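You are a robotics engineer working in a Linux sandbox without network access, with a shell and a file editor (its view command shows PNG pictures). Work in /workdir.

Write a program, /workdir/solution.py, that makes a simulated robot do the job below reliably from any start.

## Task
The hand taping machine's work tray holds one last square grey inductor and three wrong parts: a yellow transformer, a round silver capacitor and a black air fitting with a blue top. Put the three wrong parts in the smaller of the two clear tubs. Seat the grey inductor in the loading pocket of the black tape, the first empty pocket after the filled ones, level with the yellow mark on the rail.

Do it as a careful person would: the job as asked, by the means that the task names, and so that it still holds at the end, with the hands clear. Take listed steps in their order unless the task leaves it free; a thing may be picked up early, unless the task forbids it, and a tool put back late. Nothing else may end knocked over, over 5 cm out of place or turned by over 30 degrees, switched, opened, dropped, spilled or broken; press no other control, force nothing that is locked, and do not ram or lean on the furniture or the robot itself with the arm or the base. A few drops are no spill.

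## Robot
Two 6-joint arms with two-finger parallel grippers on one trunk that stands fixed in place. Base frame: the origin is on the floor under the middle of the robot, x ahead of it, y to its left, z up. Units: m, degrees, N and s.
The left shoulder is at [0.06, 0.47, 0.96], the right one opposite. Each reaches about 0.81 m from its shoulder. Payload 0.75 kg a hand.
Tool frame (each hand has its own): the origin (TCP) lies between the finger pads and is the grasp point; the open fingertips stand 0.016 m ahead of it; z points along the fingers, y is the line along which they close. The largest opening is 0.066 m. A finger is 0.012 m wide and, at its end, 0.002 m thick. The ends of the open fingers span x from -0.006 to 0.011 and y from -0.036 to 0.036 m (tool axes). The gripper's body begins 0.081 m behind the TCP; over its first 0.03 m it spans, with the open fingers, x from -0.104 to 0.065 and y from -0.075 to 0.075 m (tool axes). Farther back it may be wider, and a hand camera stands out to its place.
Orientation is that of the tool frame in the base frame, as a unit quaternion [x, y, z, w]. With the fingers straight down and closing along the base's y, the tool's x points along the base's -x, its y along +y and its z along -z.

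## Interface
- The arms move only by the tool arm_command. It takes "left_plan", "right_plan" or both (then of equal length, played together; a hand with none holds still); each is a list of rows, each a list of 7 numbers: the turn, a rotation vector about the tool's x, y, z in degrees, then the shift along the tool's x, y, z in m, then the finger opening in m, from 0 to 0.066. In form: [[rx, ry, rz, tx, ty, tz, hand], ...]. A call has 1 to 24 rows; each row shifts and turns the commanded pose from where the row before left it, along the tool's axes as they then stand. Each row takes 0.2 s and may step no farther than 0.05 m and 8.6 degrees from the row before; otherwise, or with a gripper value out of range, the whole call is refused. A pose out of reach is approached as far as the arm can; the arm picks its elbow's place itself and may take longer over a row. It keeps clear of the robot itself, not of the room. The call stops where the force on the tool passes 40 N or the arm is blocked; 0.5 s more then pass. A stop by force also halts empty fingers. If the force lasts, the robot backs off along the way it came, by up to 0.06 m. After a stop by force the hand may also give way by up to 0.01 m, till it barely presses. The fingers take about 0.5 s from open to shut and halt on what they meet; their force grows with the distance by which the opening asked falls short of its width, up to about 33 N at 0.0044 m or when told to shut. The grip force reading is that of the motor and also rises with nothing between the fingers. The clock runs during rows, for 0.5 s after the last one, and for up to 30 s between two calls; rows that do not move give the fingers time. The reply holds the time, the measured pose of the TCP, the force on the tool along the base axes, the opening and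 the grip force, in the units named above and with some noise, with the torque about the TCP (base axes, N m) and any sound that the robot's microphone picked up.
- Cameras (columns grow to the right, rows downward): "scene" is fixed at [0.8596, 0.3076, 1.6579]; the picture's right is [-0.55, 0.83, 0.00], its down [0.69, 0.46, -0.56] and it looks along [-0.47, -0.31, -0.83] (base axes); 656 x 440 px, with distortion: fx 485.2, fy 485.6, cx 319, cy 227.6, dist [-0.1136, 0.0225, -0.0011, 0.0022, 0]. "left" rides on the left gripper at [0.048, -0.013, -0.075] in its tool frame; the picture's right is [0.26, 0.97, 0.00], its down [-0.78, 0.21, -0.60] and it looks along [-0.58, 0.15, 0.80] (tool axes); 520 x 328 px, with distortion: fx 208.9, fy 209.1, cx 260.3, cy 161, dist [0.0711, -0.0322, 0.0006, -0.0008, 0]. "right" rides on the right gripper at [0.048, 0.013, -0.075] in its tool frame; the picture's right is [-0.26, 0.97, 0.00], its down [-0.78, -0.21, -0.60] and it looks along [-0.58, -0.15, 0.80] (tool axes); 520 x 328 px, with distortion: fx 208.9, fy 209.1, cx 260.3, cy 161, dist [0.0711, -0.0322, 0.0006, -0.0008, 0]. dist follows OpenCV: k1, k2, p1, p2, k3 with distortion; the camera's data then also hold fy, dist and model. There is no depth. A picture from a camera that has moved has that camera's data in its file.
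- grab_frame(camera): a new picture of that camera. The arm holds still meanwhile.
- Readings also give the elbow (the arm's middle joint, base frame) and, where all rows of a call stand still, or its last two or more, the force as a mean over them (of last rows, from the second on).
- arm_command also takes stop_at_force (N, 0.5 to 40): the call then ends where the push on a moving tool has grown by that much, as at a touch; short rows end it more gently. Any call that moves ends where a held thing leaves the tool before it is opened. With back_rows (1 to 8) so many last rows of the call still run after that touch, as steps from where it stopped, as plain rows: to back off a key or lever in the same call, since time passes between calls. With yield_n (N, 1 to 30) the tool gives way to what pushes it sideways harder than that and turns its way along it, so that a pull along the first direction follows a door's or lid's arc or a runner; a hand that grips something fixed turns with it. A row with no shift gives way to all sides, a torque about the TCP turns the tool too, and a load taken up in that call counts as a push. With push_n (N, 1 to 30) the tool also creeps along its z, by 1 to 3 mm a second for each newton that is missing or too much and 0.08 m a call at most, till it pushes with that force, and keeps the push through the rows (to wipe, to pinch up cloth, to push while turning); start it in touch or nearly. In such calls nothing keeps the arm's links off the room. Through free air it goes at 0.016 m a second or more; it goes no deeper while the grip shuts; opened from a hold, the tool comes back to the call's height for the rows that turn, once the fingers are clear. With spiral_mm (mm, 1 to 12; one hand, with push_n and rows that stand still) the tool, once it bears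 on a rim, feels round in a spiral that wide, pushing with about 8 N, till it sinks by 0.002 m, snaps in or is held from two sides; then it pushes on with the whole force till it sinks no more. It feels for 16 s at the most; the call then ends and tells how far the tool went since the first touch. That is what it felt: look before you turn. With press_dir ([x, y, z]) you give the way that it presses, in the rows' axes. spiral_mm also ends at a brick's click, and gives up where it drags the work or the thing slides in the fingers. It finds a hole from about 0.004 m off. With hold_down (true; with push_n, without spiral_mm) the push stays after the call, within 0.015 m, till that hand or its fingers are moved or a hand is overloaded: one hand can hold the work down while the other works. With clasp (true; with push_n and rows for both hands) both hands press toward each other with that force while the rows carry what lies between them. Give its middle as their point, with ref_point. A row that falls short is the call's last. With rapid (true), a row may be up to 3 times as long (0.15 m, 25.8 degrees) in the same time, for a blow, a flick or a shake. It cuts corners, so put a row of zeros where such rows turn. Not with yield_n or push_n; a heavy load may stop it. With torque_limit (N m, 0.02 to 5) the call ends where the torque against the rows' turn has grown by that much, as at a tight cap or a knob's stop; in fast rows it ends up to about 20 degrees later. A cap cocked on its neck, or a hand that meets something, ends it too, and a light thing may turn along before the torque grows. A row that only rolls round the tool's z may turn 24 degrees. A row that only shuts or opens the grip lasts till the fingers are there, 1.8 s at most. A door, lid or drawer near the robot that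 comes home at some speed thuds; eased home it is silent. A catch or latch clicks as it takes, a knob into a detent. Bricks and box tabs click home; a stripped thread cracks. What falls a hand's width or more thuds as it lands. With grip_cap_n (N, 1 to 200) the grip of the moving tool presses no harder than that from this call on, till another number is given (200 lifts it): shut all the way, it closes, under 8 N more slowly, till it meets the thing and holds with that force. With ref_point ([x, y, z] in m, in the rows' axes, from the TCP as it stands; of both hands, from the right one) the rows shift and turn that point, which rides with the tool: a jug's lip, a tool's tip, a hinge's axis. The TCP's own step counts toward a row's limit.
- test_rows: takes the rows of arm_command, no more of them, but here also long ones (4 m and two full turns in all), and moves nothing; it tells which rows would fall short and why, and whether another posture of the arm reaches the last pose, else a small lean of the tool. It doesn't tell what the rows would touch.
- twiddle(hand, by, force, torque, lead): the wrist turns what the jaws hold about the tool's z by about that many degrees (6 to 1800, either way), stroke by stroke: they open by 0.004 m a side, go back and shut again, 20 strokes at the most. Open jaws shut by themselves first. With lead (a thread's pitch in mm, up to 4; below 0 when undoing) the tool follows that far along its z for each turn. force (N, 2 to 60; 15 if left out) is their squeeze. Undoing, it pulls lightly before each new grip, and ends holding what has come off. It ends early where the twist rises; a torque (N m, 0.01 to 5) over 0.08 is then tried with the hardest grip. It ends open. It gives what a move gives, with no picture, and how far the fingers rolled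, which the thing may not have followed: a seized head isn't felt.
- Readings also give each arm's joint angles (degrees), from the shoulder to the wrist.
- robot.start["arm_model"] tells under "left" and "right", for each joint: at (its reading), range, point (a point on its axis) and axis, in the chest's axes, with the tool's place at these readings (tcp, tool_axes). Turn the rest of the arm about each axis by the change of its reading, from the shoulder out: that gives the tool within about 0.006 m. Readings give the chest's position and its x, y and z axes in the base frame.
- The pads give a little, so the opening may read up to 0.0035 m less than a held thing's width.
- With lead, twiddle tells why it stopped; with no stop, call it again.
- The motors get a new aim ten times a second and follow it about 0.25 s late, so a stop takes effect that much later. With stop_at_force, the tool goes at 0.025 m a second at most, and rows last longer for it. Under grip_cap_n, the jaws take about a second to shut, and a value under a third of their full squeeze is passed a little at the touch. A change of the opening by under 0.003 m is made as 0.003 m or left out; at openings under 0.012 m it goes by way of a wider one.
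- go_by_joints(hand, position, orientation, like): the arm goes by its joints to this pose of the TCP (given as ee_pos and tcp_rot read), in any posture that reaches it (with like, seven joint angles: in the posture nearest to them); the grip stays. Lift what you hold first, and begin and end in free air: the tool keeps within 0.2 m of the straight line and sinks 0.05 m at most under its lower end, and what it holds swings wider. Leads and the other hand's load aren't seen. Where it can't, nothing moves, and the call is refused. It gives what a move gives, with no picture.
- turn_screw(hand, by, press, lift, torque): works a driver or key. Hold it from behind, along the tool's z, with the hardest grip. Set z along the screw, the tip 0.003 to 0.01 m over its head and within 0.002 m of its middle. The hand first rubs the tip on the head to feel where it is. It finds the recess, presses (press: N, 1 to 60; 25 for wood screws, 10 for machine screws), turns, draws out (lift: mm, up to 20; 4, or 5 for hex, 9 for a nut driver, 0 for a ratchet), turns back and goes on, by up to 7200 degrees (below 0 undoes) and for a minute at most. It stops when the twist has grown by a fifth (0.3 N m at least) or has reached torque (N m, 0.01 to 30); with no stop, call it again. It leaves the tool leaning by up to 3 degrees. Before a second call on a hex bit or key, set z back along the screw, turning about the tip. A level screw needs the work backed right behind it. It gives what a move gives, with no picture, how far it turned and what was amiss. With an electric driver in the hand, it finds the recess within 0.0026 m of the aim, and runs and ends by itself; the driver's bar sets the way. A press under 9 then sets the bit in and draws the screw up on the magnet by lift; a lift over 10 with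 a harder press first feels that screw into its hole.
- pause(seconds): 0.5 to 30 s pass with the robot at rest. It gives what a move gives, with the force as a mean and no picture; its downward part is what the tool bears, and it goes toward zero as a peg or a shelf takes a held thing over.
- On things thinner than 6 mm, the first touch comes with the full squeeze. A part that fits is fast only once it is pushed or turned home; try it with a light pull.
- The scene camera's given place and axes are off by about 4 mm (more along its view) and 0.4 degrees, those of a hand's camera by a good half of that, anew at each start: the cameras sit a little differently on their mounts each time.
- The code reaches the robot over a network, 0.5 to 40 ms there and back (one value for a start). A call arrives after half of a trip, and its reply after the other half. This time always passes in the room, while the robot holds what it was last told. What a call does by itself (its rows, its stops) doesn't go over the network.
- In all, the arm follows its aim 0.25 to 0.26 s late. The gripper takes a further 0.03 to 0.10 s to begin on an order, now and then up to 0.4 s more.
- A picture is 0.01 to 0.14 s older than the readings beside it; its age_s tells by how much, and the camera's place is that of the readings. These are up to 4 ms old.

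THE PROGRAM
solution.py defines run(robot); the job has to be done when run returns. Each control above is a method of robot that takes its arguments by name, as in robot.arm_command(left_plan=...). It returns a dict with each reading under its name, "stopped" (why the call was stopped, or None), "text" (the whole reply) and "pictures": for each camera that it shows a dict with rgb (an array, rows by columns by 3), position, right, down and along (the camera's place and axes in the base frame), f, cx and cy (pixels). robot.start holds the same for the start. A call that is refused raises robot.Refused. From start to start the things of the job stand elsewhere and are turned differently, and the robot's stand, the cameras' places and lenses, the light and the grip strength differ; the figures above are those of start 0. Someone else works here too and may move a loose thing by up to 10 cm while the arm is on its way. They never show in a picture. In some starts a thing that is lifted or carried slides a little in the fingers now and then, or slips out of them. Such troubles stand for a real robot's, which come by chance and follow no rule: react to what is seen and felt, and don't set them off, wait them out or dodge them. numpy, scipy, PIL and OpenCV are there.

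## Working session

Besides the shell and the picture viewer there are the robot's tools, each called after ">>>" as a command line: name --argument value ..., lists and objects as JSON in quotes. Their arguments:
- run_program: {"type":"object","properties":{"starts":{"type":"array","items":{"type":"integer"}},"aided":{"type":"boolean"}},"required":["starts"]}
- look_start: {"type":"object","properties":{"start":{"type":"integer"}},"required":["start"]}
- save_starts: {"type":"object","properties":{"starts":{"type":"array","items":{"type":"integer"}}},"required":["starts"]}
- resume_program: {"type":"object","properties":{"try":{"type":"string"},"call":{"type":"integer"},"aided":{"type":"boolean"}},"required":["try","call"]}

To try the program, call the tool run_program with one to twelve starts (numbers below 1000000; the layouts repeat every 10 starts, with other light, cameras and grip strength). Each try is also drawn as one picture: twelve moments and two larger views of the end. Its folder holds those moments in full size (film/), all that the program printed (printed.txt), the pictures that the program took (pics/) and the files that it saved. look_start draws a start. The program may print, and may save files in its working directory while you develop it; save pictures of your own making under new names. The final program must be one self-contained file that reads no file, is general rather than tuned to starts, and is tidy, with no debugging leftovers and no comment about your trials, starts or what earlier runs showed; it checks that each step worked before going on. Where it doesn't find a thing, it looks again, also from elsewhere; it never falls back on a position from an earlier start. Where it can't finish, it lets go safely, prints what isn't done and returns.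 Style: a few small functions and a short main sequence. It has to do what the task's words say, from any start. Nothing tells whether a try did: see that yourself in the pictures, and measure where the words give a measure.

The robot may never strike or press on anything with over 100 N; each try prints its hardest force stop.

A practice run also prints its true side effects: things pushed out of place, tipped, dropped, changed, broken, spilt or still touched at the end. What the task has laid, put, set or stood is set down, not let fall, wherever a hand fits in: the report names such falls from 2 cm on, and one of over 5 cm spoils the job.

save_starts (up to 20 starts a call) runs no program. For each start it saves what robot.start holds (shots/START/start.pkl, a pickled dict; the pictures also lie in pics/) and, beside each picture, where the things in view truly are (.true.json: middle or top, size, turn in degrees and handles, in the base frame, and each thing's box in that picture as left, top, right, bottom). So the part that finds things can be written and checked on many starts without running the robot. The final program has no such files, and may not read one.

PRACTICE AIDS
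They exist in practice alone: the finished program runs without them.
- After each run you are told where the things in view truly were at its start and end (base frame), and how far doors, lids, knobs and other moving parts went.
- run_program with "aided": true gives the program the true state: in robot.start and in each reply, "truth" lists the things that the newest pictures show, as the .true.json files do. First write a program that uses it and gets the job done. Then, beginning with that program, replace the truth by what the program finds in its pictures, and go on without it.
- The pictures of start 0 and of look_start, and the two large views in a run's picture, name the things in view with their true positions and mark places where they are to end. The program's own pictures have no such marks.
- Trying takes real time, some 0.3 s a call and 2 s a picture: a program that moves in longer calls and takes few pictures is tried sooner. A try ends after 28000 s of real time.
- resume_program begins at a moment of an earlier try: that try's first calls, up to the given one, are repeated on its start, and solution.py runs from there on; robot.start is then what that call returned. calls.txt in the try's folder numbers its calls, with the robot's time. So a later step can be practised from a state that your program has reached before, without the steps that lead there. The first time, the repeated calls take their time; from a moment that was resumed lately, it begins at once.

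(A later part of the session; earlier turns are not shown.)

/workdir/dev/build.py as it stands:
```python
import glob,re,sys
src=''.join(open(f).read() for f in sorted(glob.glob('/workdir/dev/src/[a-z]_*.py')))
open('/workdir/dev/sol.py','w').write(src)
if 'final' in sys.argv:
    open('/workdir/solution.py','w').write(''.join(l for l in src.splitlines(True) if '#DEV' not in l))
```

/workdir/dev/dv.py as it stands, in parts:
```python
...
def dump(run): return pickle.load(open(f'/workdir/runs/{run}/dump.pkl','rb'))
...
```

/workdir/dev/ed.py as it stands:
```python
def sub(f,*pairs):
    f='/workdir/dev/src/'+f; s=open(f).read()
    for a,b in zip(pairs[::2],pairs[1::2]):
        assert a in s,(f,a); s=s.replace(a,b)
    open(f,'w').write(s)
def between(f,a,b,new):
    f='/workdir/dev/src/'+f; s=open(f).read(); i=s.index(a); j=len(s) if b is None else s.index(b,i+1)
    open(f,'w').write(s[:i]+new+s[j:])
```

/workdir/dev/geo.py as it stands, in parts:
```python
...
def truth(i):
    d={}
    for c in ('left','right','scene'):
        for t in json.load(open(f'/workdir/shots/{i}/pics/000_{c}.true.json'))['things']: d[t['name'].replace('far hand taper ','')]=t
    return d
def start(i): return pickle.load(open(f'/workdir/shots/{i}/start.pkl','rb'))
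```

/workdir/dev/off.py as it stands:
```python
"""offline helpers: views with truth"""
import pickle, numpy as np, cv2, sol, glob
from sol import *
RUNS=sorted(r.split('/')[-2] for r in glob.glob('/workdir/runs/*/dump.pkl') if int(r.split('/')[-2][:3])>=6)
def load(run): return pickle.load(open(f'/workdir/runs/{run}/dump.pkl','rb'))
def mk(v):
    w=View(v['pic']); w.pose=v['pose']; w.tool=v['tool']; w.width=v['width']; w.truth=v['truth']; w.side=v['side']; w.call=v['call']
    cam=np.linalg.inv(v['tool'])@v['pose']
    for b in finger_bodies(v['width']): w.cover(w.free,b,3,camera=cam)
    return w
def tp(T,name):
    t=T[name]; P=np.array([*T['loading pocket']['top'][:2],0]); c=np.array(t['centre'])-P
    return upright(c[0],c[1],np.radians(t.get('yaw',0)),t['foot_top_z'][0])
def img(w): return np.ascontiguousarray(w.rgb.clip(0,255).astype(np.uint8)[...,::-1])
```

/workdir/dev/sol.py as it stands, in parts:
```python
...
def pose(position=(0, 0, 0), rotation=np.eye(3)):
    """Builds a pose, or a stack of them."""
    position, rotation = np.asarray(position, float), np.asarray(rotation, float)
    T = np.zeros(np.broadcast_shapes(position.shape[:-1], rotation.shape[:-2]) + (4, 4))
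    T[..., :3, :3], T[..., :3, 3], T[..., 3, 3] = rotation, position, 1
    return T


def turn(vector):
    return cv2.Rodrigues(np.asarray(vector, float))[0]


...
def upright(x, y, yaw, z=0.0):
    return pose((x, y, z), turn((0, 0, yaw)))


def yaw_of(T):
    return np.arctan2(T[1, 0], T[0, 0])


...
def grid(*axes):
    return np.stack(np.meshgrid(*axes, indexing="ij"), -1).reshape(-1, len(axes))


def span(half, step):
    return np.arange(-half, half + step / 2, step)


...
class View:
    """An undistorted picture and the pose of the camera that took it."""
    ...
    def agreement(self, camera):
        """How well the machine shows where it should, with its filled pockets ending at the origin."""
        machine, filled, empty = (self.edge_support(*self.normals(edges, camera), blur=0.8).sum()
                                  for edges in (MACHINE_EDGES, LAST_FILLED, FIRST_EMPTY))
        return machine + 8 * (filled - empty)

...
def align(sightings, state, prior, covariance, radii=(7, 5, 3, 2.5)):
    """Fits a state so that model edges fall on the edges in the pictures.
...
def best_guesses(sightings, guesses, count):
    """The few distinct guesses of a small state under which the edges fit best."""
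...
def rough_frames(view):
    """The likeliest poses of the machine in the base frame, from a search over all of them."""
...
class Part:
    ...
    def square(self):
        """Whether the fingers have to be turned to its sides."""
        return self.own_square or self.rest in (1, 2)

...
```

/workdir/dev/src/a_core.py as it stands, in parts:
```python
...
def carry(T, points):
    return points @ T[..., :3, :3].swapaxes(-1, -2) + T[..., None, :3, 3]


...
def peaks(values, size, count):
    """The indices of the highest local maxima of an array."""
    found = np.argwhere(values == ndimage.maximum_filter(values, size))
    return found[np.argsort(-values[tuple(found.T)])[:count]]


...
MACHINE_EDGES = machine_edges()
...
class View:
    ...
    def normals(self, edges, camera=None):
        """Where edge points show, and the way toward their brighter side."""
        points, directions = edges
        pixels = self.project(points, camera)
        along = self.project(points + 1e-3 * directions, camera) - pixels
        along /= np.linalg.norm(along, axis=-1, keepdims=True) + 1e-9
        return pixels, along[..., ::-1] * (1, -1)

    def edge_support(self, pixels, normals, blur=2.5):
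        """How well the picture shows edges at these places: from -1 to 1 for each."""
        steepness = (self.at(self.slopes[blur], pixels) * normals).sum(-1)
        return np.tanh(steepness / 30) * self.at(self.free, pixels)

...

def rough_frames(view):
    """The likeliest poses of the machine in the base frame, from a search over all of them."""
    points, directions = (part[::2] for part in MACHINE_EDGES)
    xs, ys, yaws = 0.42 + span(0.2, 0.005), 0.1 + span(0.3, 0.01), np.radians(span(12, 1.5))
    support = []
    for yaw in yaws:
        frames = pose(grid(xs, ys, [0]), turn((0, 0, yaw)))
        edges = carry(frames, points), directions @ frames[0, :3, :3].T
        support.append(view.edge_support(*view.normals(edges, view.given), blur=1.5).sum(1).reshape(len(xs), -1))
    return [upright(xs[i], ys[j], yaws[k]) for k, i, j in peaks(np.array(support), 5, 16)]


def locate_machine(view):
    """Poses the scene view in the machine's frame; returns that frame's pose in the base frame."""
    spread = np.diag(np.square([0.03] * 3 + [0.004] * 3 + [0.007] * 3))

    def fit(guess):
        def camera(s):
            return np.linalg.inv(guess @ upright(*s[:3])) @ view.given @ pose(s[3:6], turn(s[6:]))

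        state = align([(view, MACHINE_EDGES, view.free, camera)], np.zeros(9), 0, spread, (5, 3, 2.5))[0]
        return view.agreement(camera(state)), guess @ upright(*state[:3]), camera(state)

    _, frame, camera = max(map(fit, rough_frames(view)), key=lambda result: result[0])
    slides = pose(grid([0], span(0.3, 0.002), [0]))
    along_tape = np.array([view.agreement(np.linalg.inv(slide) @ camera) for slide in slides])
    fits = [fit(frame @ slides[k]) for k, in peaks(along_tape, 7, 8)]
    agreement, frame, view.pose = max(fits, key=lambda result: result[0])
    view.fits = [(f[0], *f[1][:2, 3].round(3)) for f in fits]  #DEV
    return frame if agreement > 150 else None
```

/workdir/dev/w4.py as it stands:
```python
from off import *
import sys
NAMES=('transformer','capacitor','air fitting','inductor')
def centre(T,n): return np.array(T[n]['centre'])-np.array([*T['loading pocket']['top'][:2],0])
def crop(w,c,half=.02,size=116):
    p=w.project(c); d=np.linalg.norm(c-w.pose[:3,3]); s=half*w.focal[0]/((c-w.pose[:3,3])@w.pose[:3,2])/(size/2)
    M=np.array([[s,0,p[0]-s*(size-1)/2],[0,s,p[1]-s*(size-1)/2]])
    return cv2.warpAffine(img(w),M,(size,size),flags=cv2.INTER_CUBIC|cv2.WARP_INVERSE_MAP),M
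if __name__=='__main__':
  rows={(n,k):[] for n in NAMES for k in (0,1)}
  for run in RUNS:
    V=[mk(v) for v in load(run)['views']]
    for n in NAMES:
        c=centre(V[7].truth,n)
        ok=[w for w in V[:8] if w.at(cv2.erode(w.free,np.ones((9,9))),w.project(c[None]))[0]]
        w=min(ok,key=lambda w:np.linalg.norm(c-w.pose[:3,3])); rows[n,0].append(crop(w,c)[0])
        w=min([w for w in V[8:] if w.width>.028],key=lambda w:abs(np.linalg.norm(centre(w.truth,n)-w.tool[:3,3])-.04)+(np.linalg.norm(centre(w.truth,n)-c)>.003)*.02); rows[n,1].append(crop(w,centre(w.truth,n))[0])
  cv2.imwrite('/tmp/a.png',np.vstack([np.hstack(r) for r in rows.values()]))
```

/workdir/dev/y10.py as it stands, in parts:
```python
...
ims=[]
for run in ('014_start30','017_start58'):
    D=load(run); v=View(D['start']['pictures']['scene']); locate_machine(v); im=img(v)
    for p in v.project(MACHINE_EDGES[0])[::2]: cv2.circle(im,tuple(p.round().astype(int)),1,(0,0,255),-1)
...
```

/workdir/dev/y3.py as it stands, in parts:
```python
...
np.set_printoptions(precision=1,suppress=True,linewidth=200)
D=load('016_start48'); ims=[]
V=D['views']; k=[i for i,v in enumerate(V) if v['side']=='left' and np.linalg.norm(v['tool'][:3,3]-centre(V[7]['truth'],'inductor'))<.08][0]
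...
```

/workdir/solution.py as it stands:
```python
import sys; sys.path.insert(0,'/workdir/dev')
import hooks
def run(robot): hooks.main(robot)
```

View /tmp/a.png

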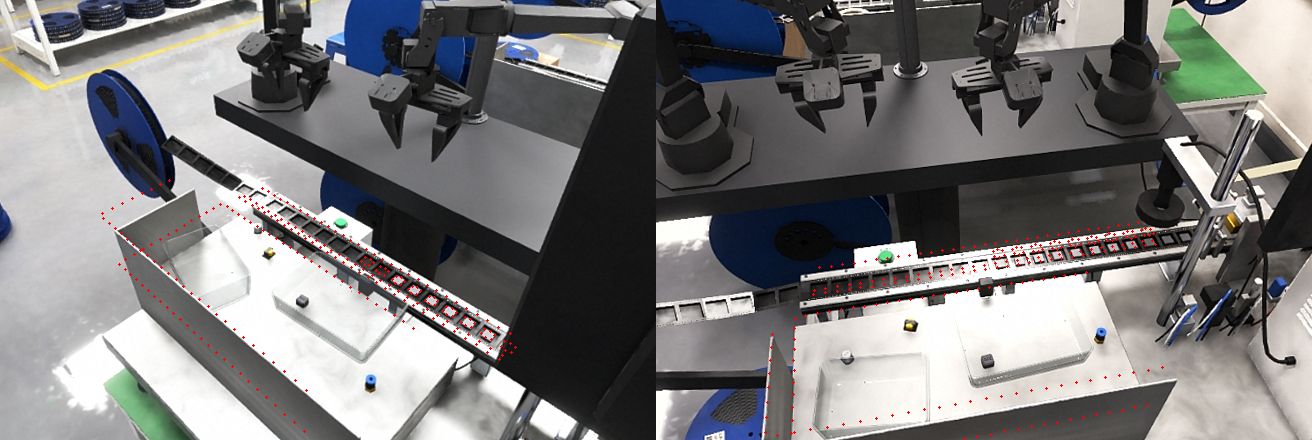

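```bash
cd /workdir/dev; cat > y11.py <<'EOF'
from w4 import *
np.set_printoptions(precision=1,suppress=True,linewidth=200)
spread = np.diag(np.square([0.03] * 3 + [0.004] * 3 + [0.007] * 3))
for run in ('014_start30','017_start58','017_start50','017_start68'):
    D=load(run); v=View(D['start']['pictures']['scene']); P=D['views'][-1]['truth']['loading pocket']['top']; G=upright(P[0],P[1],0)
    cam=lambda s: np.linalg.inv(G)@v.given@pose(s[:3],turn(s[3:]))
    gs=grid([0],[0],span(.04,.01),*[np.radians(span(1.5,.1))]*2,np.radians(span(1.5,.5)))
    S=[(v,MACHINE_EDGES,v.free,cam)]
    fits=[align(S,g,np.zeros(6),np.diag(np.square([.004,.004,.012,.007,.007,.007])),(5,3,2.5))[0] for g in best_guesses(S,gs,5)]
    b=max(fits,key=lambda s:v.agreement(cam(s))); print(run,round(v.agreement(cam(b))),b[:3]*1e3,np.degrees(b[3:]))
    print('   rough',[tuple(((f[:2,3]-P[:2])*1e3).round().astype(int).tolist())+(round(np.degrees(yaw_of(f))),) for f in rough_frames(v)])
EOF
python3 y11.py
```

```text
014_start30 368 [-3.4  7.7 -0.1] [-0.4  0.2 -0.5]
   rough [(-15, -80, 0), (-15, -10, 0), (-15, -120, 0), (-15, -150, 0), (-15, -190, 0), (-15, 30, 0), (-15, -220, 0), (-15, 60, 0), (-15, -290, 0), (-15, -250, 0), (-15, -330, 0), (-15, 90, 0), (-15, -360, 0), (-75, -240, 0), (-75, -140, 0), (-75, -20, 0)]
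017_start58 356 [  0.7  -0.  -13.7] [ 0.2  0.  -0. ]
   rough [(5, 70, 0), (5, 30, 0), (5, 100, 0), (5, 140, 0), (5, -40, 0), (5, 0, 0), (5, 210, 0), (-50, 0, 0), (5, -110, 0), (5, 170, 0), (-50, 90, 0), (-50, 130, 0), (-50, 210, 0), (-50, 60, 0), (-50, 170, 0), (-55, 340, 2)]
017_start50 372 [  3.3   1.9 -10.7] [ 0.   0.1 -0. ]
   rough [(-5, 30, 0), (-5, 100, 0), (-5, 70, 0), (-5, 140, 0), (-5, -40, 0), (-5, 0, 0), (-5, 170, 0), (-5, 210, 0), (-5, -80, 0), (-60, 170, 0), (-5, -110, 0), (-60, 210, 0), (-60, 110, 0), (-5, -150, 0), (-60, 80, 0), (-60, 240, 0)]
017_start68 267 [  6.4  -1.3 -31.3] [-0.3  0.7  0.2]
   rough [(0, -10, 0), (5, -250, 2), (0, -70, 0), (5, -180, 2), (-60, -10, 0), (0, -120, 0), (0, 50, 0), (0, 110, 0), (-60, -40, 0), (-60, -70, 0), (-60, 60, 0), (0, 190, 0), (-60, 100, 0), (-60, -220, 0), (-60, 140, 0), (-55, -250, 2)]
```

```bash
cd /workdir/dev; python3 - <<'EOF'
import sys; sys.path.insert(0,'/workdir/dev')
from ed import *
between('a_core.py','def rough_frames(view):',None,'''def rough_frames(view):
    """The likeliest poses of the machine in the base frame, from a search over all of them."""
    points, directions = (part[::2] for part in MACHINE_EDGES)
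    xs, ys, zs, yaws = 0.42 + span(0.2, 0.004), 0.1 + span(0.3, 0.01), span(0.02, 0.01), np.radians(span(12, 1.5))
    support = []
    for z, yaw in grid(zs, yaws):
        frames = pose(grid(xs, ys, [z]), turn((0, 0, yaw)))
        edges = carry(frames, points), directions @ frames[0, :3, :3].T
        support.append(view.edge_support(*view.normals(edges, view.given), blur=1.5).sum(1))
    support = np.reshape(support, (len(zs), len(yaws), len(xs), len(ys)))
    return [(xs[i], ys[j], yaws[k], zs[h]) for h, k, i, j in peaks(support, (1, 5, 5, 5), 20)]


def locate_machine(view):
    """The machine's pose in the base frame, or None if the scene view does not show it."""
    spread = np.diag(np.square([0.03] * 3 + [0.006] + [0.007] * 3))

    def camera(state):
        return np.linalg.inv(upright(*state[:4])) @ view.given @ pose(rotation=turn(state[4:]))

    def fit(guess):
        guess = np.r_[guess[:4], 0, 0, 0]
        return align([(view, MACHINE_EDGES, view.free, camera)], guess, guess, spread, (5, 3, 2.5))[0]

    def agreement(state):
        return view.agreement(camera(state))

    state = max(map(fit, rough_frames(view)), key=agreement)
    slides = state + np.outer(span(0.3, 0.002), [-np.sin(state[2]), np.cos(state[2]), 0, 0, 0, 0, 0])
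    fits = [fit(slides[k]) for k, in peaks(np.array([*map(agreement, slides)]), 7, 8)]
    state = max(fits, key=agreement)
    view.fits, view.pose, view.state = [(agreement(f), *f[:2]) for f in fits], camera(state), state  #DEV
    return upright(*state[:3]) if agreement(state) > 120 else None
''')
EOF
python3 build.py
cat > y9.py <<'EOF'
from w4 import *
import multiprocessing as mp,geo,time
def work(key):
    if isinstance(key,str): D=load(key); st=D['start']; P=D['views'][-1]['truth']['loading pocket']['top']
    else: st=geo.start(key); P=geo.truth(key)['loading pocket']['top']
    v=View(st['pictures']['scene']); t=time.time(); M=locate_machine(v)
    f=sorted(v.fits,reverse=True)
    e=(M[:2,3]-P[:2])*1e3
    return (key,*e,np.degrees(v.state[2]),v.state[3]*1e3,f[0][0],f[0][0]-[a for a,x,y in f if abs(y-M[1,3])>.02][0],time.time()-t)
if __name__=='__main__':
    with mp.Pool(2) as pool: r=pool.map(work,[r for r in RUNS if r>='010']+list(range(20)),1)
    A=np.array([x[1:] for x in r]); np.set_printoptions(precision=1,suppress=True,linewidth=200)
    print(len(r),'x y yaw z agree margin t'); print(A.mean(0),A.std(0),A.min(0),A.max(0),sep='\n')
    for x in r:
        if max(abs(x[1]),abs(x[2]))>18 or x[5]<260 or x[6]<25: print(x[0],np.array(x[1:]))
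EOF
python3 y9.py
```

```text
Still running in the background as job /tmp/bash_jobs.1000/f80702897421 (pid 6314).
```

```bash
cat /tmp/bash_jobs.1000/f80702897421/stdout; tail -5 /tmp/bash_jobs.1000/f80702897421/stderr
```

```text
    return self._map_async(func, iterable, mapstar, chunksize).get()
           ~~~~~~~~~~~~~~~~~~~~~~~~~~~~~~~~~~~~~~~~~~~~~~~~~~~~~~~^^
    raise self._value
TypeError: 'NoneType' object is not subscriptable
```

```bash
cd /workdir/dev; sed -i 's/np.radians(span(12, 1.5))/np.radians(span(6, 1.5))/' src/a_core.py; python3 build.py; sed -i 's/M=locate_machine(v)$/locate_machine(v); M=upright(*v.state[:3])/' y9.py; time timeout 570 python3 y9.py
```

```text
53 x y yaw z agree margin t
[ -3.2   5.    0.1   2.5 393.8  82.3  12.8]
[  5.9  26.5   0.3   8.  120.3  41.2   0.4]
[-19.9 -86.4  -0.5 -33.8 117.6   0.1  11.8]
[ 13.4 100.    1.2  20.4 548.7 152.1  14. ]
010_start13 [  3.9  71.3   0.1  11.7 137.7   7.5  12.5]
011_start13 [  3.9  71.3   0.1  11.7 137.7   7.5  12.8]
013_start29 [ 13.4  13.3   1.2   3.9 117.6  32.9  12.6]
014_start33 [  1.9  31.6   0.6  13.7 138.9   2.2  12.3]
014_start38 [ -2.6 -13.2  -0.3  -2.1 283.4  10.8  13.1]
017_start58 [ -7.6 -44.1   0.    8.9 145.8   3.   13. ]
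017_start68 [-13.1 -86.4   0.3  -5.2 264.4  20.7  13.4]
2 [  4.7 100.    0.2  20.4 145.6   5.6  12.6]
3 [-19.9  40.6  -0.   -8.1 288.3   0.1  12.3]
13 [  3.9  71.3   0.1  11.7 137.7   7.5  13.3]
real	5m48.312s
user	10m5.005s
sys	1m5.654s
```

```bash
cd /workdir/dev; cat > y12.py <<'EOF'
from w4 import *
import multiprocessing as mp,geo,time,os
KEYS=[13,'013_start29','014_start33',2,'017_start58','017_start68',3,'014_start30','014_start38',8,0,'016_start48']
def get(key):
    if isinstance(key,str): D=load(key); st=D['start']; P=D['views'][-1]['truth']['loading pocket']['top']
    else: st=geo.start(key); P=geo.truth(key)['loading pocket']['top']
    v=View(st['pictures']['scene']); return st['pictures']['scene'],P,rough_frames(v)
if not os.path.exists('/tmp/rough.pkl'):
    with mp.Pool(2) as pool: pickle.dump(pool.map(get,KEYS,1),open('/tmp/rough.pkl','wb'))
R=pickle.load(open('/tmp/rough.pkl','rb'))
def work(k):
    pic,P,rough=R[k]; view=View(pic); out='%-12s'%KEYS[k]
    spread = np.diag(np.square([0.03] * 3 + [0.006] + [0.007] * 3))
    camera=lambda state: np.linalg.inv(upright(*state[:4])) @ view.given @ pose(rotation=turn(state[4:]))
    agreement=lambda s: view.agreement(camera(s))
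    for radii in ((5,3,2.5),(2.5,2.5,2),(2,2,2,2),(1.5,1.5,1.5,1.5)):
        def fit(guess):
            guess = np.r_[guess[:4], 0, 0, 0]
            return align([(view, MACHINE_EDGES, view.free, camera)], guess, guess, spread, radii)[0]
        state = max(map(fit, rough), key=agreement)
        slides = state + np.outer(span(0.3, 0.002), [-np.sin(state[2]), np.cos(state[2]), 0, 0, 0, 0, 0])
        state = max([fit(slides[k]) for k, in peaks(np.array([*map(agreement, slides)]), 7, 8)], key=agreement)
        out+=' | %3.0f (%3.0f,%4.0f,%3.0f)'%(agreement(state),*(state[:2]-P[:2])*1e3,state[3]*1e3)
    near=[(round((g[0]-P[0])*1e3),round((g[1]-P[1])*1e3),round(g[3]*1e3)) for g in rough[:3]]
    return out+' '+str(near).replace(' ','')
with mp.Pool(2) as pool: print('\n'.join(pool.map(work,range(len(KEYS)),1)))
EOF
time python3 y12.py
```

```text
13           | 138 (  4,  71, 12) | 414 ( -6,   0,  0) | 385 ( -9,   5, -6) | 375 ( -9,   7, -7) [(-10,10,-10),(-22,-20,-20),(-22,90,-20)]
013_start29  | 118 ( 13,  13,  4) | 111 (-16, 109,  0) | 396 ( -6,   1,  1) | 354 (-13,  -1,-11) [(-18,0,-20),(6,0,0),(-6,0,-10)]
014_start33  | 139 (  2,  32, 14) |  93 ( -6, -31, 10) |  88 (-14,   4,  7) | 368 (-16,   5, -8) [(-26,10,-20),(-26,50,-20),(-26,160,-20)]
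2            | 146 (  5, 100, 20) | 399 (-13,  12,-11) | 405 (-13,  12,-12) | 393 (-13,  16,-12) [(-26,20,-20),(-26,60,-20),(-14,50,-10)]
017_start58  | 146 ( -8, -44,  9) | 358 ( -9,  -0,-16) | 358 ( -9,  -0,-16) | 349 ( -9,   0,-16) [(-12,40,-20),(-8,0,-10),(-12,0,-20)]
017_start68  | 264 (-13, -86, -5) | 388 (-12, -10, -1) | 327 (-10, -12,  2) | 386 (-12, -10, -1) [(-20,-20,-20),(8,0,10),(-12,-10,-10)]
3            | 288 (-20,  41, -8) | 220 (-20,  42,-13) | 221 (-20,  42,-13) | 186 (-21,  44,-14) [(-30,120,-20),(-22,80,-10),(-30,50,-20)]
014_start30  | 376 ( -9,  -1, 10) | 376 ( -9,  -2, 11) | 375 ( -9,  -2, 11) | 371 ( -8,  -2, 11) [(-14,-80,0),(-14,-10,0),(-22,-120,-10)]
014_start38  | 283 ( -3, -13, -2) |   8 ( -9,  -2,  4) |   5 ( -9,  -1,  4) | 278 ( -1, -16, -4) [(-8,-90,-20),(-8,-120,-20),(-8,-40,-20)]
8            | 517 (  2,  -1,  7) | 437 (  2,  -3,  8) | 438 (  2,  -3,  7) | 389 (  1,  -2,  8) [(0,10,10),(0,40,20),(0,50,10)]
0            | 457 ( -6,   3,  4) | 456 ( -6,   4,  3) | 303 ( -6, -32,  2) | 454 ( -6,   4,  3) [(-6,10,0),(-10,10,-10),(-14,10,-20)]
016_start48  | 508 ( -3,   2,  5) | 508 ( -3,   2,  5) | 357 ( -2,   4,  6) | 388 ( -1, -37,  6) [(0,0,10),(0,0,0),(0,-40,0)]
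real	1m19.305s
user	2m21.858s
sys	0m14.318s
```

```bash
cd /workdir/dev; python3 - <<'EOF'
import sys; sys.path.insert(0,'/workdir/dev')
from ed import *
between('a_core.py','def rough_frames(view):',None,'''def rough_places(view):
    """The likeliest places (x, y, yaw, z) of the machine in the base frame, from a search over all of them."""
    points, directions = (part[::2] for part in MACHINE_EDGES)
    axes = 0.42 + span(0.2, 0.004), 0.1 + span(0.3, 0.01), np.radians(span(6, 1)), span(0.02, 0.01)
    support = np.zeros([len(axis) for axis in axes])
    for k, h in np.ndindex(support.shape[2:]):
        frames = pose(grid(*axes[:2], [axes[3][h]]), turn((0, 0, axes[2][k])))
        edges = view.normals((carry(frames, points), directions @ frames[0, :3, :3].T), view.given)
        support[..., k, h] = view.edge_support(*edges, blur=1.5).sum(1).reshape(support.shape[:2])
    return [[axis[k] for axis, k in zip(axes, peak)] for peak in peaks(support, (3, 9, 3, 1), 30)]


def locate_machine(view):
    """The machine's pose in the base frame, or None if the scene view does not show it."""
    spread = np.diag(np.square([0.03] * 3 + [0.006] + [0.007] * 3))

    def camera(state):
        return np.linalg.inv(upright(*state[:4])) @ view.given @ pose(rotation=turn(state[4:]))

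    def fit(guess):
        prior = np.r_[guess[:3], 0, 0, 0, 0]
        return align([(view, MACHINE_EDGES, view.free, camera)], guess, prior, spread, (2, 2, 2, 2))[0]

    def agreement(state):
        return view.agreement(camera(state))

    state = max((fit(np.r_[place, 0, 0, 0]) for place in rough_places(view)), key=agreement)
    slides = state + np.outer(span(0.3, 0.002), [-np.sin(state[2]), np.cos(state[2]), 0, 0, 0, 0, 0])
    fits = [fit(slides[k]) for k, in peaks(np.array([*map(agreement, slides)]), 7, 8)]
    state = max(fits, key=agreement)
    view.fits, view.pose, view.state = [(agreement(f), *f[:2]) for f in fits], camera(state), state  #DEV
    return upright(*state[:3]) if agreement(state) > 120 else None
''')
EOF
python3 build.py; rm /tmp/rough.pkl; sed -i 's/rough_frames/rough_places/; s/guess = np.r_\[guess\[:4\], 0, 0, 0\]/guess = np.r_[guess,0,0,0][:7]; prior=np.r_[guess[:3],0,0,0,0]/; s/guess, guess, spread/guess, prior, spread/' y12.py; time python3 y12.py
```

```text
13           | 424 ( -5,   2,  4) | 419 ( -5,   2,  4) | 420 ( -5,   2,  4) | 388 ( -6,   5, -0) [(-10,10,-10),(-22,-20,-20),(-22,90,-20)]
013_start29  | 396 ( -6,   0,  3) | 399 ( -6,   0,  3) | 397 ( -6,   0,  2) | 394 ( -6,   0,  2) [(-18,0,-20),(6,0,0),(18,0,10)]
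014_start33  | 415 (-11,   2,  5) | 414 (-11,   2,  5) | 414 (-11,   2,  5) | 386 (-13,   4, -0) [(-26,10,-20),(-26,160,-20),(-26,-60,-20)]
2            | 386 (-12,  12, -4) | 389 (-12,  12, -4) | 388 (-12,  12, -3) | 384 (-11,  12, -3) [(-26,20,-20),(-14,50,-10),(18,60,20)]
017_start58  | 354 (-10,  -3,  1) | 352 (-10,  -3,  0) | 349 (-10,  -3,  0) | 343 (-10,   0, -5) [(-12,40,-20),(-8,0,-10),(12,60,10)]
017_start68  | 399 (-13, -10,  0) | 395 (-13, -10, -0) | 391 (-13, -10, -0) | 388 (-12, -11, -1) [(-20,-50,-20),(-16,-260,-20),(8,0,10)]
3            | 289 (-19,  41, -2) | 289 (-13,   4,  3) | 299 (-13,   4,  3) | 295 (-12,   4,  3) [(-30,120,-20),(-22,80,-10),(-30,50,-20)]
014_start30  | 377 ( -9,   1,  8) | 377 ( -9,   0,  8) | 376 ( -9,   0,  8) | 374 ( -8,  -0,  8) [(-14,-80,0),(-14,-10,0),(-22,-120,-10)]
014_start38  | 342 ( -6,  -3,  1) | 339 ( -6,  -4,  1) | 339 ( -6,  -4,  1) | 334 ( -5,  -4,  2) [(-8,-90,-20),(-8,-40,-20),(-8,-230,-20)]
8            | 516 (  3,  -1,  5) | 522 (  3,   0,  6) | 523 (  3,   0,  6) | 526 (  2,   2,  6) [(0,10,10),(0,40,20),(-4,20,0)]
0            | 455 ( -5,   3,  3) | 454 ( -5,   4,  3) | 454 ( -5,   4,  3) | 450 ( -4,   5,  2) [(-6,10,0),(-10,10,-10),(-14,10,-20)]
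016_start48  | 509 ( -3,   3,  4) | 509 ( -3,   3,  4) | 509 ( -3,   3,  4) | 509 ( -2,   3,  4) [(0,0,10),(0,0,0),(0,-70,10)]
real	1m51.810s
user	3m22.095s
sys	0m16.987s
```

```bash
cd /workdir/dev; ls; wc -l src/*.py; cat src/a_core.py
```

```text
__pycache__
all.pkl
all2.pkl
armlib.py
ba0.py
build.py
bundle.pkl
dv.py
ed.py
edge.py
err.pkl
exp1.py
faults.py
geo.py
hooks.py
kin.py
lay.py
mont.py
off.py
show.sh
sol.py
src
src_013
src_014
stub.py
t1.py
t2.py
t3.py
t4.py
t5.py
t6.py
t7.py
t8.py
u1.py
u10.py
u11.py
u2.py
u3.py
u4.py
u5.py
u6.py
u7.py
u7b.py
u8.py
u9.py
v1.py
w1.py
w10.py
w2.py
w3.py
w4.py
w5.py
w6.py
w7.py
w8.py
w9.py
x1.py
x10.py
x11.py
x12.py
x13.py
x14.py
x15.py
x16.py
x17.py
x18.py
x19.py
x2.py
x3.py
x4.py
x5.py
x6.py
x7.py
x8.py
x9.py
y1.py
y10.py
y11.py
y12.py
y2.py
y3.py
y4.py
y5.py
y6.py
y7.py
y8.py
y9.py
  283 src/a_core.py
  224 src/b_arm.py
  288 src/c_things.py
  118 src/d_plan.py
  334 src/e_job.py
 1247 total
"""Clears the work tray of a hand taping machine and loads its last inductor.

Places are in the machine's frame: the origin lies on the floor under the loading pocket, x points
across the tape toward the tray, y along the tape toward the filled pockets, z up. Poses are 4 x 4.
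"""
import collections
import contextlib
import copy
import itertools

import cv2
import numpy as np
from scipy import ndimage
from scipy.spatial.transform import Rotation

TRAY_Z, POCKET_Z, TAPE_Z, PITCH = 0.796, 0.802, 0.815, 0.036
TRAY_NEAR, TRAY_FAR, TRAY_RIGHT, TRAY_LEFT = 0.060, 0.319, -0.327, 0.200
WALL_Z, SIDE_WALL_NEAR = 0.918, 0.158
OPEN, TIP, PAD_X, PLAY = 0.066, 0.016, 0.004, 0.014
def note(*a): print(*[np.round(x, 3).tolist() if isinstance(x, (np.ndarray, float)) else x for x in a], file=open("notes.txt", "a"))  #DEV


# ---------------------------------------------------------------- geometry

def pose(position=(0, 0, 0), rotation=np.eye(3)):
    """Builds a pose, or a stack of them."""
    position, rotation = np.asarray(position, float), np.asarray(rotation, float)
    T = np.zeros(np.broadcast_shapes(position.shape[:-1], rotation.shape[:-2]) + (4, 4))
    T[..., :3, :3], T[..., :3, 3], T[..., 3, 3] = rotation, position, 1
    return T


def turn(vector):
    return cv2.Rodrigues(np.asarray(vector, float))[0]


def turn_between(A, B):
    """The rotation vector that takes pose A to pose B, in A's axes."""
    return Rotation.from_matrix(A[:3, :3].T @ B[:3, :3]).as_rotvec()


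def squared_up(*axes):
    u, _, vt = np.linalg.svd(np.transpose(axes))
    return u @ vt


def carry(T, points):
    return points @ T[..., :3, :3].swapaxes(-1, -2) + T[..., None, :3, 3]


def upright(x, y, yaw, z=0.0):
    return pose((x, y, z), turn((0, 0, yaw)))


def yaw_of(T):
    return np.arctan2(T[1, 0], T[0, 0])


def wrapped(angle, period):
    return (angle + period / 2) % period - period / 2


def grid(*axes):
    return np.stack(np.meshgrid(*axes, indexing="ij"), -1).reshape(-1, len(axes))


def span(half, step):
    return np.arange(-half, half + step / 2, step)


def peaks(values, size, count):
    """The indices of the highest local maxima of an array."""
    found = np.argwhere(values == ndimage.maximum_filter(values, size))
    return found[np.argsort(-values[tuple(found.T)])[:count]]


def dotted(segments, spacing):
    """Points along line segments, and the direction of the line at each."""
    points, directions = [], []
    for a, b in np.asarray(segments, float):
        length = np.linalg.norm(b - a)
        count = max(2, round(length / spacing))
        points.append(a + np.outer((np.arange(count) + 0.5) / count, b - a))
        directions.append(np.tile((b - a) / length, (count, 1)))
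    return np.vstack(points), np.vstack(directions)


def square_edges(half, centre):
    corners = half * np.array([(-1, -1, 0), (1, -1, 0), (1, 1, 0), (-1, 1, 0)]) + centre
    return list(zip(corners, np.roll(corners, -1, 0)))


def machine_edges():
    """The machine's edges; seen from above, each has its brighter side on its left."""
    near, far, right, left, wall = TRAY_NEAR, TRAY_FAR, TRAY_RIGHT, TRAY_LEFT, SIDE_WALL_NEAR
    filled = [edge for k in range(1, 10) for edge in square_edges(0.009, (0, k * PITCH, 0.812))]
    lines = [((0.0226, 0.33, 0.8132), (0.0226, -0.3, 0.8132)),
             ((-0.0236, -0.3, 0.815), (-0.0236, 0.33, 0.815)),
             ((0.0344, -0.3, 0.8157), (0.0344, 0.33, 0.8157)),
             ((near, left, TRAY_Z), (near, right, TRAY_Z)),
             ((near, right - 0.002, TRAY_Z), (wall, right - 0.002, TRAY_Z)),
             ((wall, right, TRAY_Z), (far, right, TRAY_Z)),
             ((far - 0.0007, right, TRAY_Z), (far - 0.0007, left, TRAY_Z)),
             ((far + 0.0015, left, WALL_Z), (far + 0.0015, right, WALL_Z)),
             ((far, right, WALL_Z), (wall, right, WALL_Z))]
    return tuple(np.vstack(both) for both in zip(dotted(filled, 0.006), dotted(lines, 0.01)))


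MACHINE_EDGES = machine_edges()
TRAY_EDGES = [(a, b) for a, b in itertools.combinations(
    grid((TRAY_NEAR, TRAY_FAR), (TRAY_RIGHT, TRAY_LEFT), (TRAY_Z, WALL_Z)), 2)
    if (a != b).sum() == 1 and (b[2] == TRAY_Z or a[0] == TRAY_FAR)]
LAST_FILLED, FIRST_EMPTY = (dotted(square_edges(0.009, (0, y, 0.812)), 0.006) for y in (PITCH, 0))


# ---------------------------------------------------------------- pictures

class View:
    """An undistorted picture and the pose of the camera that took it."""
    MARGIN = 24

    def __init__(self, picture):
        lens = np.array([[picture["f"], 0, picture["cx"]], [0, picture["fy"], picture["cy"]], [0, 0, 1]])
        self.focal, self.centre = lens.diagonal()[:2], lens[:2, 2] + self.MARGIN
        self.size = np.array(picture["rgb"].shape[1::-1]) + 2 * self.MARGIN
        ideal = lens.copy()
        ideal[:2, 2] = self.centre
        maps = cv2.initUndistortRectifyMap(lens, np.array(picture["dist"]), None, ideal,
                                           tuple(self.size), cv2.CV_32FC1)
        rgb = picture["rgb"].astype(np.float32)
        self.rgb = cv2.remap(rgb, *maps, cv2.INTER_CUBIC, borderMode=cv2.BORDER_REPLICATE)
        self.inside = cv2.remap(np.ones(rgb.shape[:2], np.uint8), *maps, cv2.INTER_NEAREST)
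        self.free = self.inside.copy()
        self.given = pose(picture["position"], squared_up(picture["right"], picture["down"], picture["along"]))
        self.pose = self.given
        self.slopes = {blur: self.slope(blur) for blur in (0.8, 1.5, 2.5)}

    def copy(self):
        """A copy with a mask of its own."""
        twin = copy.copy(self)
        twin.free = self.free.copy()
        return twin

    def slope(self, blur):
        down, right = np.gradient(cv2.GaussianBlur(self.rgb.mean(2), (0, 0), blur))
        return 2.5 * blur * np.dstack([right, down])

    def project(self, points, camera=None):
        camera = self.pose if camera is None else camera
        local = (points - camera[:3, 3]) @ camera[:3, :3]
        return local[..., :2] / np.maximum(local[..., 2:], 1e-3) * self.focal + self.centre

    def at(self, image, pixels):
        """The image's values at the nearest pixels; zero outside of it."""
        u, v = np.moveaxis(np.rint(pixels).astype(int), -1, 0)
        within = (u >= 0) & (u < self.size[0]) & (v >= 0) & (v < self.size[1])
        values = image[v * within, u * within]
        values[~within] = 0
        return values

    def cover(self, mask, points, margin=0, value=0, camera=None):
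        """Paints the outline of a convex body into a mask, as far as it lies before the camera."""
        camera = self.pose if camera is None else camera
        depth = (points - camera[:3, 3]) @ camera[:3, 2] - 0.01
        cuts = [(points[i] * depth[j] - points[j] * depth[i]) / (depth[j] - depth[i])
                for i in np.flatnonzero(depth > 0) for j in np.flatnonzero(depth <= 0)]
        if depth.max() > 0:
            hull = cv2.convexHull(self.project(np.array([*points[depth > 0], *cuts]), camera).astype(np.int32))
            cv2.fillConvexPoly(mask, hull, value)
            if margin:
                cv2.polylines(mask, [hull], True, value, 2 * margin)

    def normals(self, edges, camera=None):
        """Where edge points show, and the way toward their brighter side."""
        points, directions = edges
        pixels = self.project(points, camera)
        along = self.project(points + 1e-3 * directions, camera) - pixels
        along /= np.linalg.norm(along, axis=-1, keepdims=True) + 1e-9
        return pixels, along[..., ::-1] * (1, -1)

    def edge_support(self, pixels, normals, blur=2.5):
        """How well the picture shows edges at these places: from -1 to 1 for each."""
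        steepness = (self.at(self.slopes[blur], pixels) * normals).sum(-1)
        return np.tanh(steepness / 30) * self.at(self.free, pixels)

    def agreement(self, camera):
        """How well the machine shows where it should, with its filled pockets ending at the origin."""
        machine, filled, empty = (self.edge_support(*self.normals(edges, camera), blur=0.8).sum()
                                  for edges in (MACHINE_EDGES, LAST_FILLED, FIRST_EMPTY))
        return machine + 8 * (filled - empty)

    def match(self, edges, camera, radius, mask):
        """The edge points that are seen, the nearest edge pixel of each and its normal."""
        pixels, normals = self.normals(edges, camera)
        offsets = span(radius, 0.25)
        probes = pixels[:, None] + normals[:, None] * offsets[:, None]
        profile = sum(ndimage.map_coordinates(self.slopes[0.8][..., k], probes.T[::-1], order=1).T
                      * normals[:, k:k + 1] for k in range(2))
        peak, height = profile.argmax(1), profile.max(1)
        weights = (profile - 0.6 * height[:, None]).clip(0) * (abs(offsets - offsets[peak, None]) <= 1.5)
        found = pixels + normals * (weights @ offsets / (weights.sum(1) + 1e-9))[:, None]
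        seen = self.at(mask, probes).all(1) & (height > 12) & (peak > 0) & (peak < len(offsets) - 1)
        return edges[0][seen], found[seen], normals[seen]


def derivative(function, state, step=1e-4):
    base = function(state)
    return base, np.stack([(function(state + d) - base) / step for d in step * np.eye(len(state))], -1)


def align(sightings, state, prior, covariance, radii=(7, 5, 3, 2.5)):
    """Fits a state so that model edges fall on the edges in the pictures.

    A sighting is a view, edges, a mask and a function from the state to the camera's pose.
    Returns the state and its covariance.
    """
    stiffness = np.linalg.inv(covariance)
    for radius in radii:
        matches = [(view, camera, *view.match(edges, camera(state), radius, mask))
                   for view, edges, mask, camera in sightings]

        def misses(s):
            return np.concatenate([((view.project(points, camera(s)) - found) * normals).sum(1)
                                   for view, camera, points, found, normals in matches])

        for _ in range(3):
            miss, slopes = derivative(misses, state)
            weighted = slopes.T * (0.5 / (1 + (5 * miss / radius) ** 2))
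            information = weighted @ slopes + stiffness
            state = state - np.linalg.solve(information, weighted @ miss + stiffness @ (state - prior))
    return state, np.linalg.inv(information)


def best_guesses(sightings, guesses, count):
    """The few distinct guesses of a small state under which the edges fit best."""
    support, shifts = 0, []
    for view, edges, _, camera in sightings:
        start = np.zeros(guesses.shape[1])
        seen = view.at(view.inside, view.project(edges[0], camera(start))) > 0
        edges = edges[0][seen][::2], edges[1][seen][::2]
        pixels, slopes = derivative(lambda s: view.project(edges[0], camera(s)), start)
        normals = view.normals(edges, camera(start))[1]
        support += view.edge_support(pixels + np.einsum("pij,gj->gpi", slopes, guesses), normals).sum(1)
        shifts.append(slopes[::8].reshape(-1, len(start)))
    shifts, chosen = guesses @ np.vstack(shifts).T, []
    for _ in range(count):
        chosen.append(support.argmax())
        support[(shifts - shifts[chosen[-1]]).std(1) < 5] = -np.inf
    return guesses[chosen]


def rough_places(view):
    """The likeliest places (x, y, yaw, z) of the machine in the base frame, from a search over all of them."""
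    points, directions = (part[::2] for part in MACHINE_EDGES)
    axes = 0.42 + span(0.2, 0.004), 0.1 + span(0.3, 0.01), np.radians(span(6, 1)), span(0.02, 0.01)
    support = np.zeros([len(axis) for axis in axes])
    for k, h in np.ndindex(support.shape[2:]):
        frames = pose(grid(*axes[:2], [axes[3][h]]), turn((0, 0, axes[2][k])))
        edges = view.normals((carry(frames, points), directions @ frames[0, :3, :3].T), view.given)
        support[..., k, h] = view.edge_support(*edges, blur=1.5).sum(1).reshape(support.shape[:2])
    return [[axis[k] for axis, k in zip(axes, peak)] for peak in peaks(support, (3, 9, 3, 1), 30)]


def locate_machine(view):
    """The machine's pose in the base frame, or None if the scene view does not show it."""
    spread = np.diag(np.square([0.03] * 3 + [0.006] + [0.007] * 3))

    def camera(state):
        return np.linalg.inv(upright(*state[:4])) @ view.given @ pose(rotation=turn(state[4:]))

    def fit(guess):
        prior = np.r_[guess[:3], 0, 0, 0, 0]
        return align([(view, MACHINE_EDGES, view.free, camera)], guess, prior, spread, (2, 2, 2, 2))[0]

    def agreement(state):
        return view.agreement(camera(state))

    state = max((fit(np.r_[place, 0, 0, 0]) for place in rough_places(view)), key=agreement)
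    slides = state + np.outer(span(0.3, 0.002), [-np.sin(state[2]), np.cos(state[2]), 0, 0, 0, 0, 0])
    fits = [fit(slides[k]) for k, in peaks(np.array([*map(agreement, slides)]), 7, 8)]
    state = max(fits, key=agreement)
    view.fits, view.pose, view.state = [(agreement(f), *f[:2]) for f in fits], camera(state), state  #DEV
    return upright(*state[:3]) if agreement(state) > 120 else None
```

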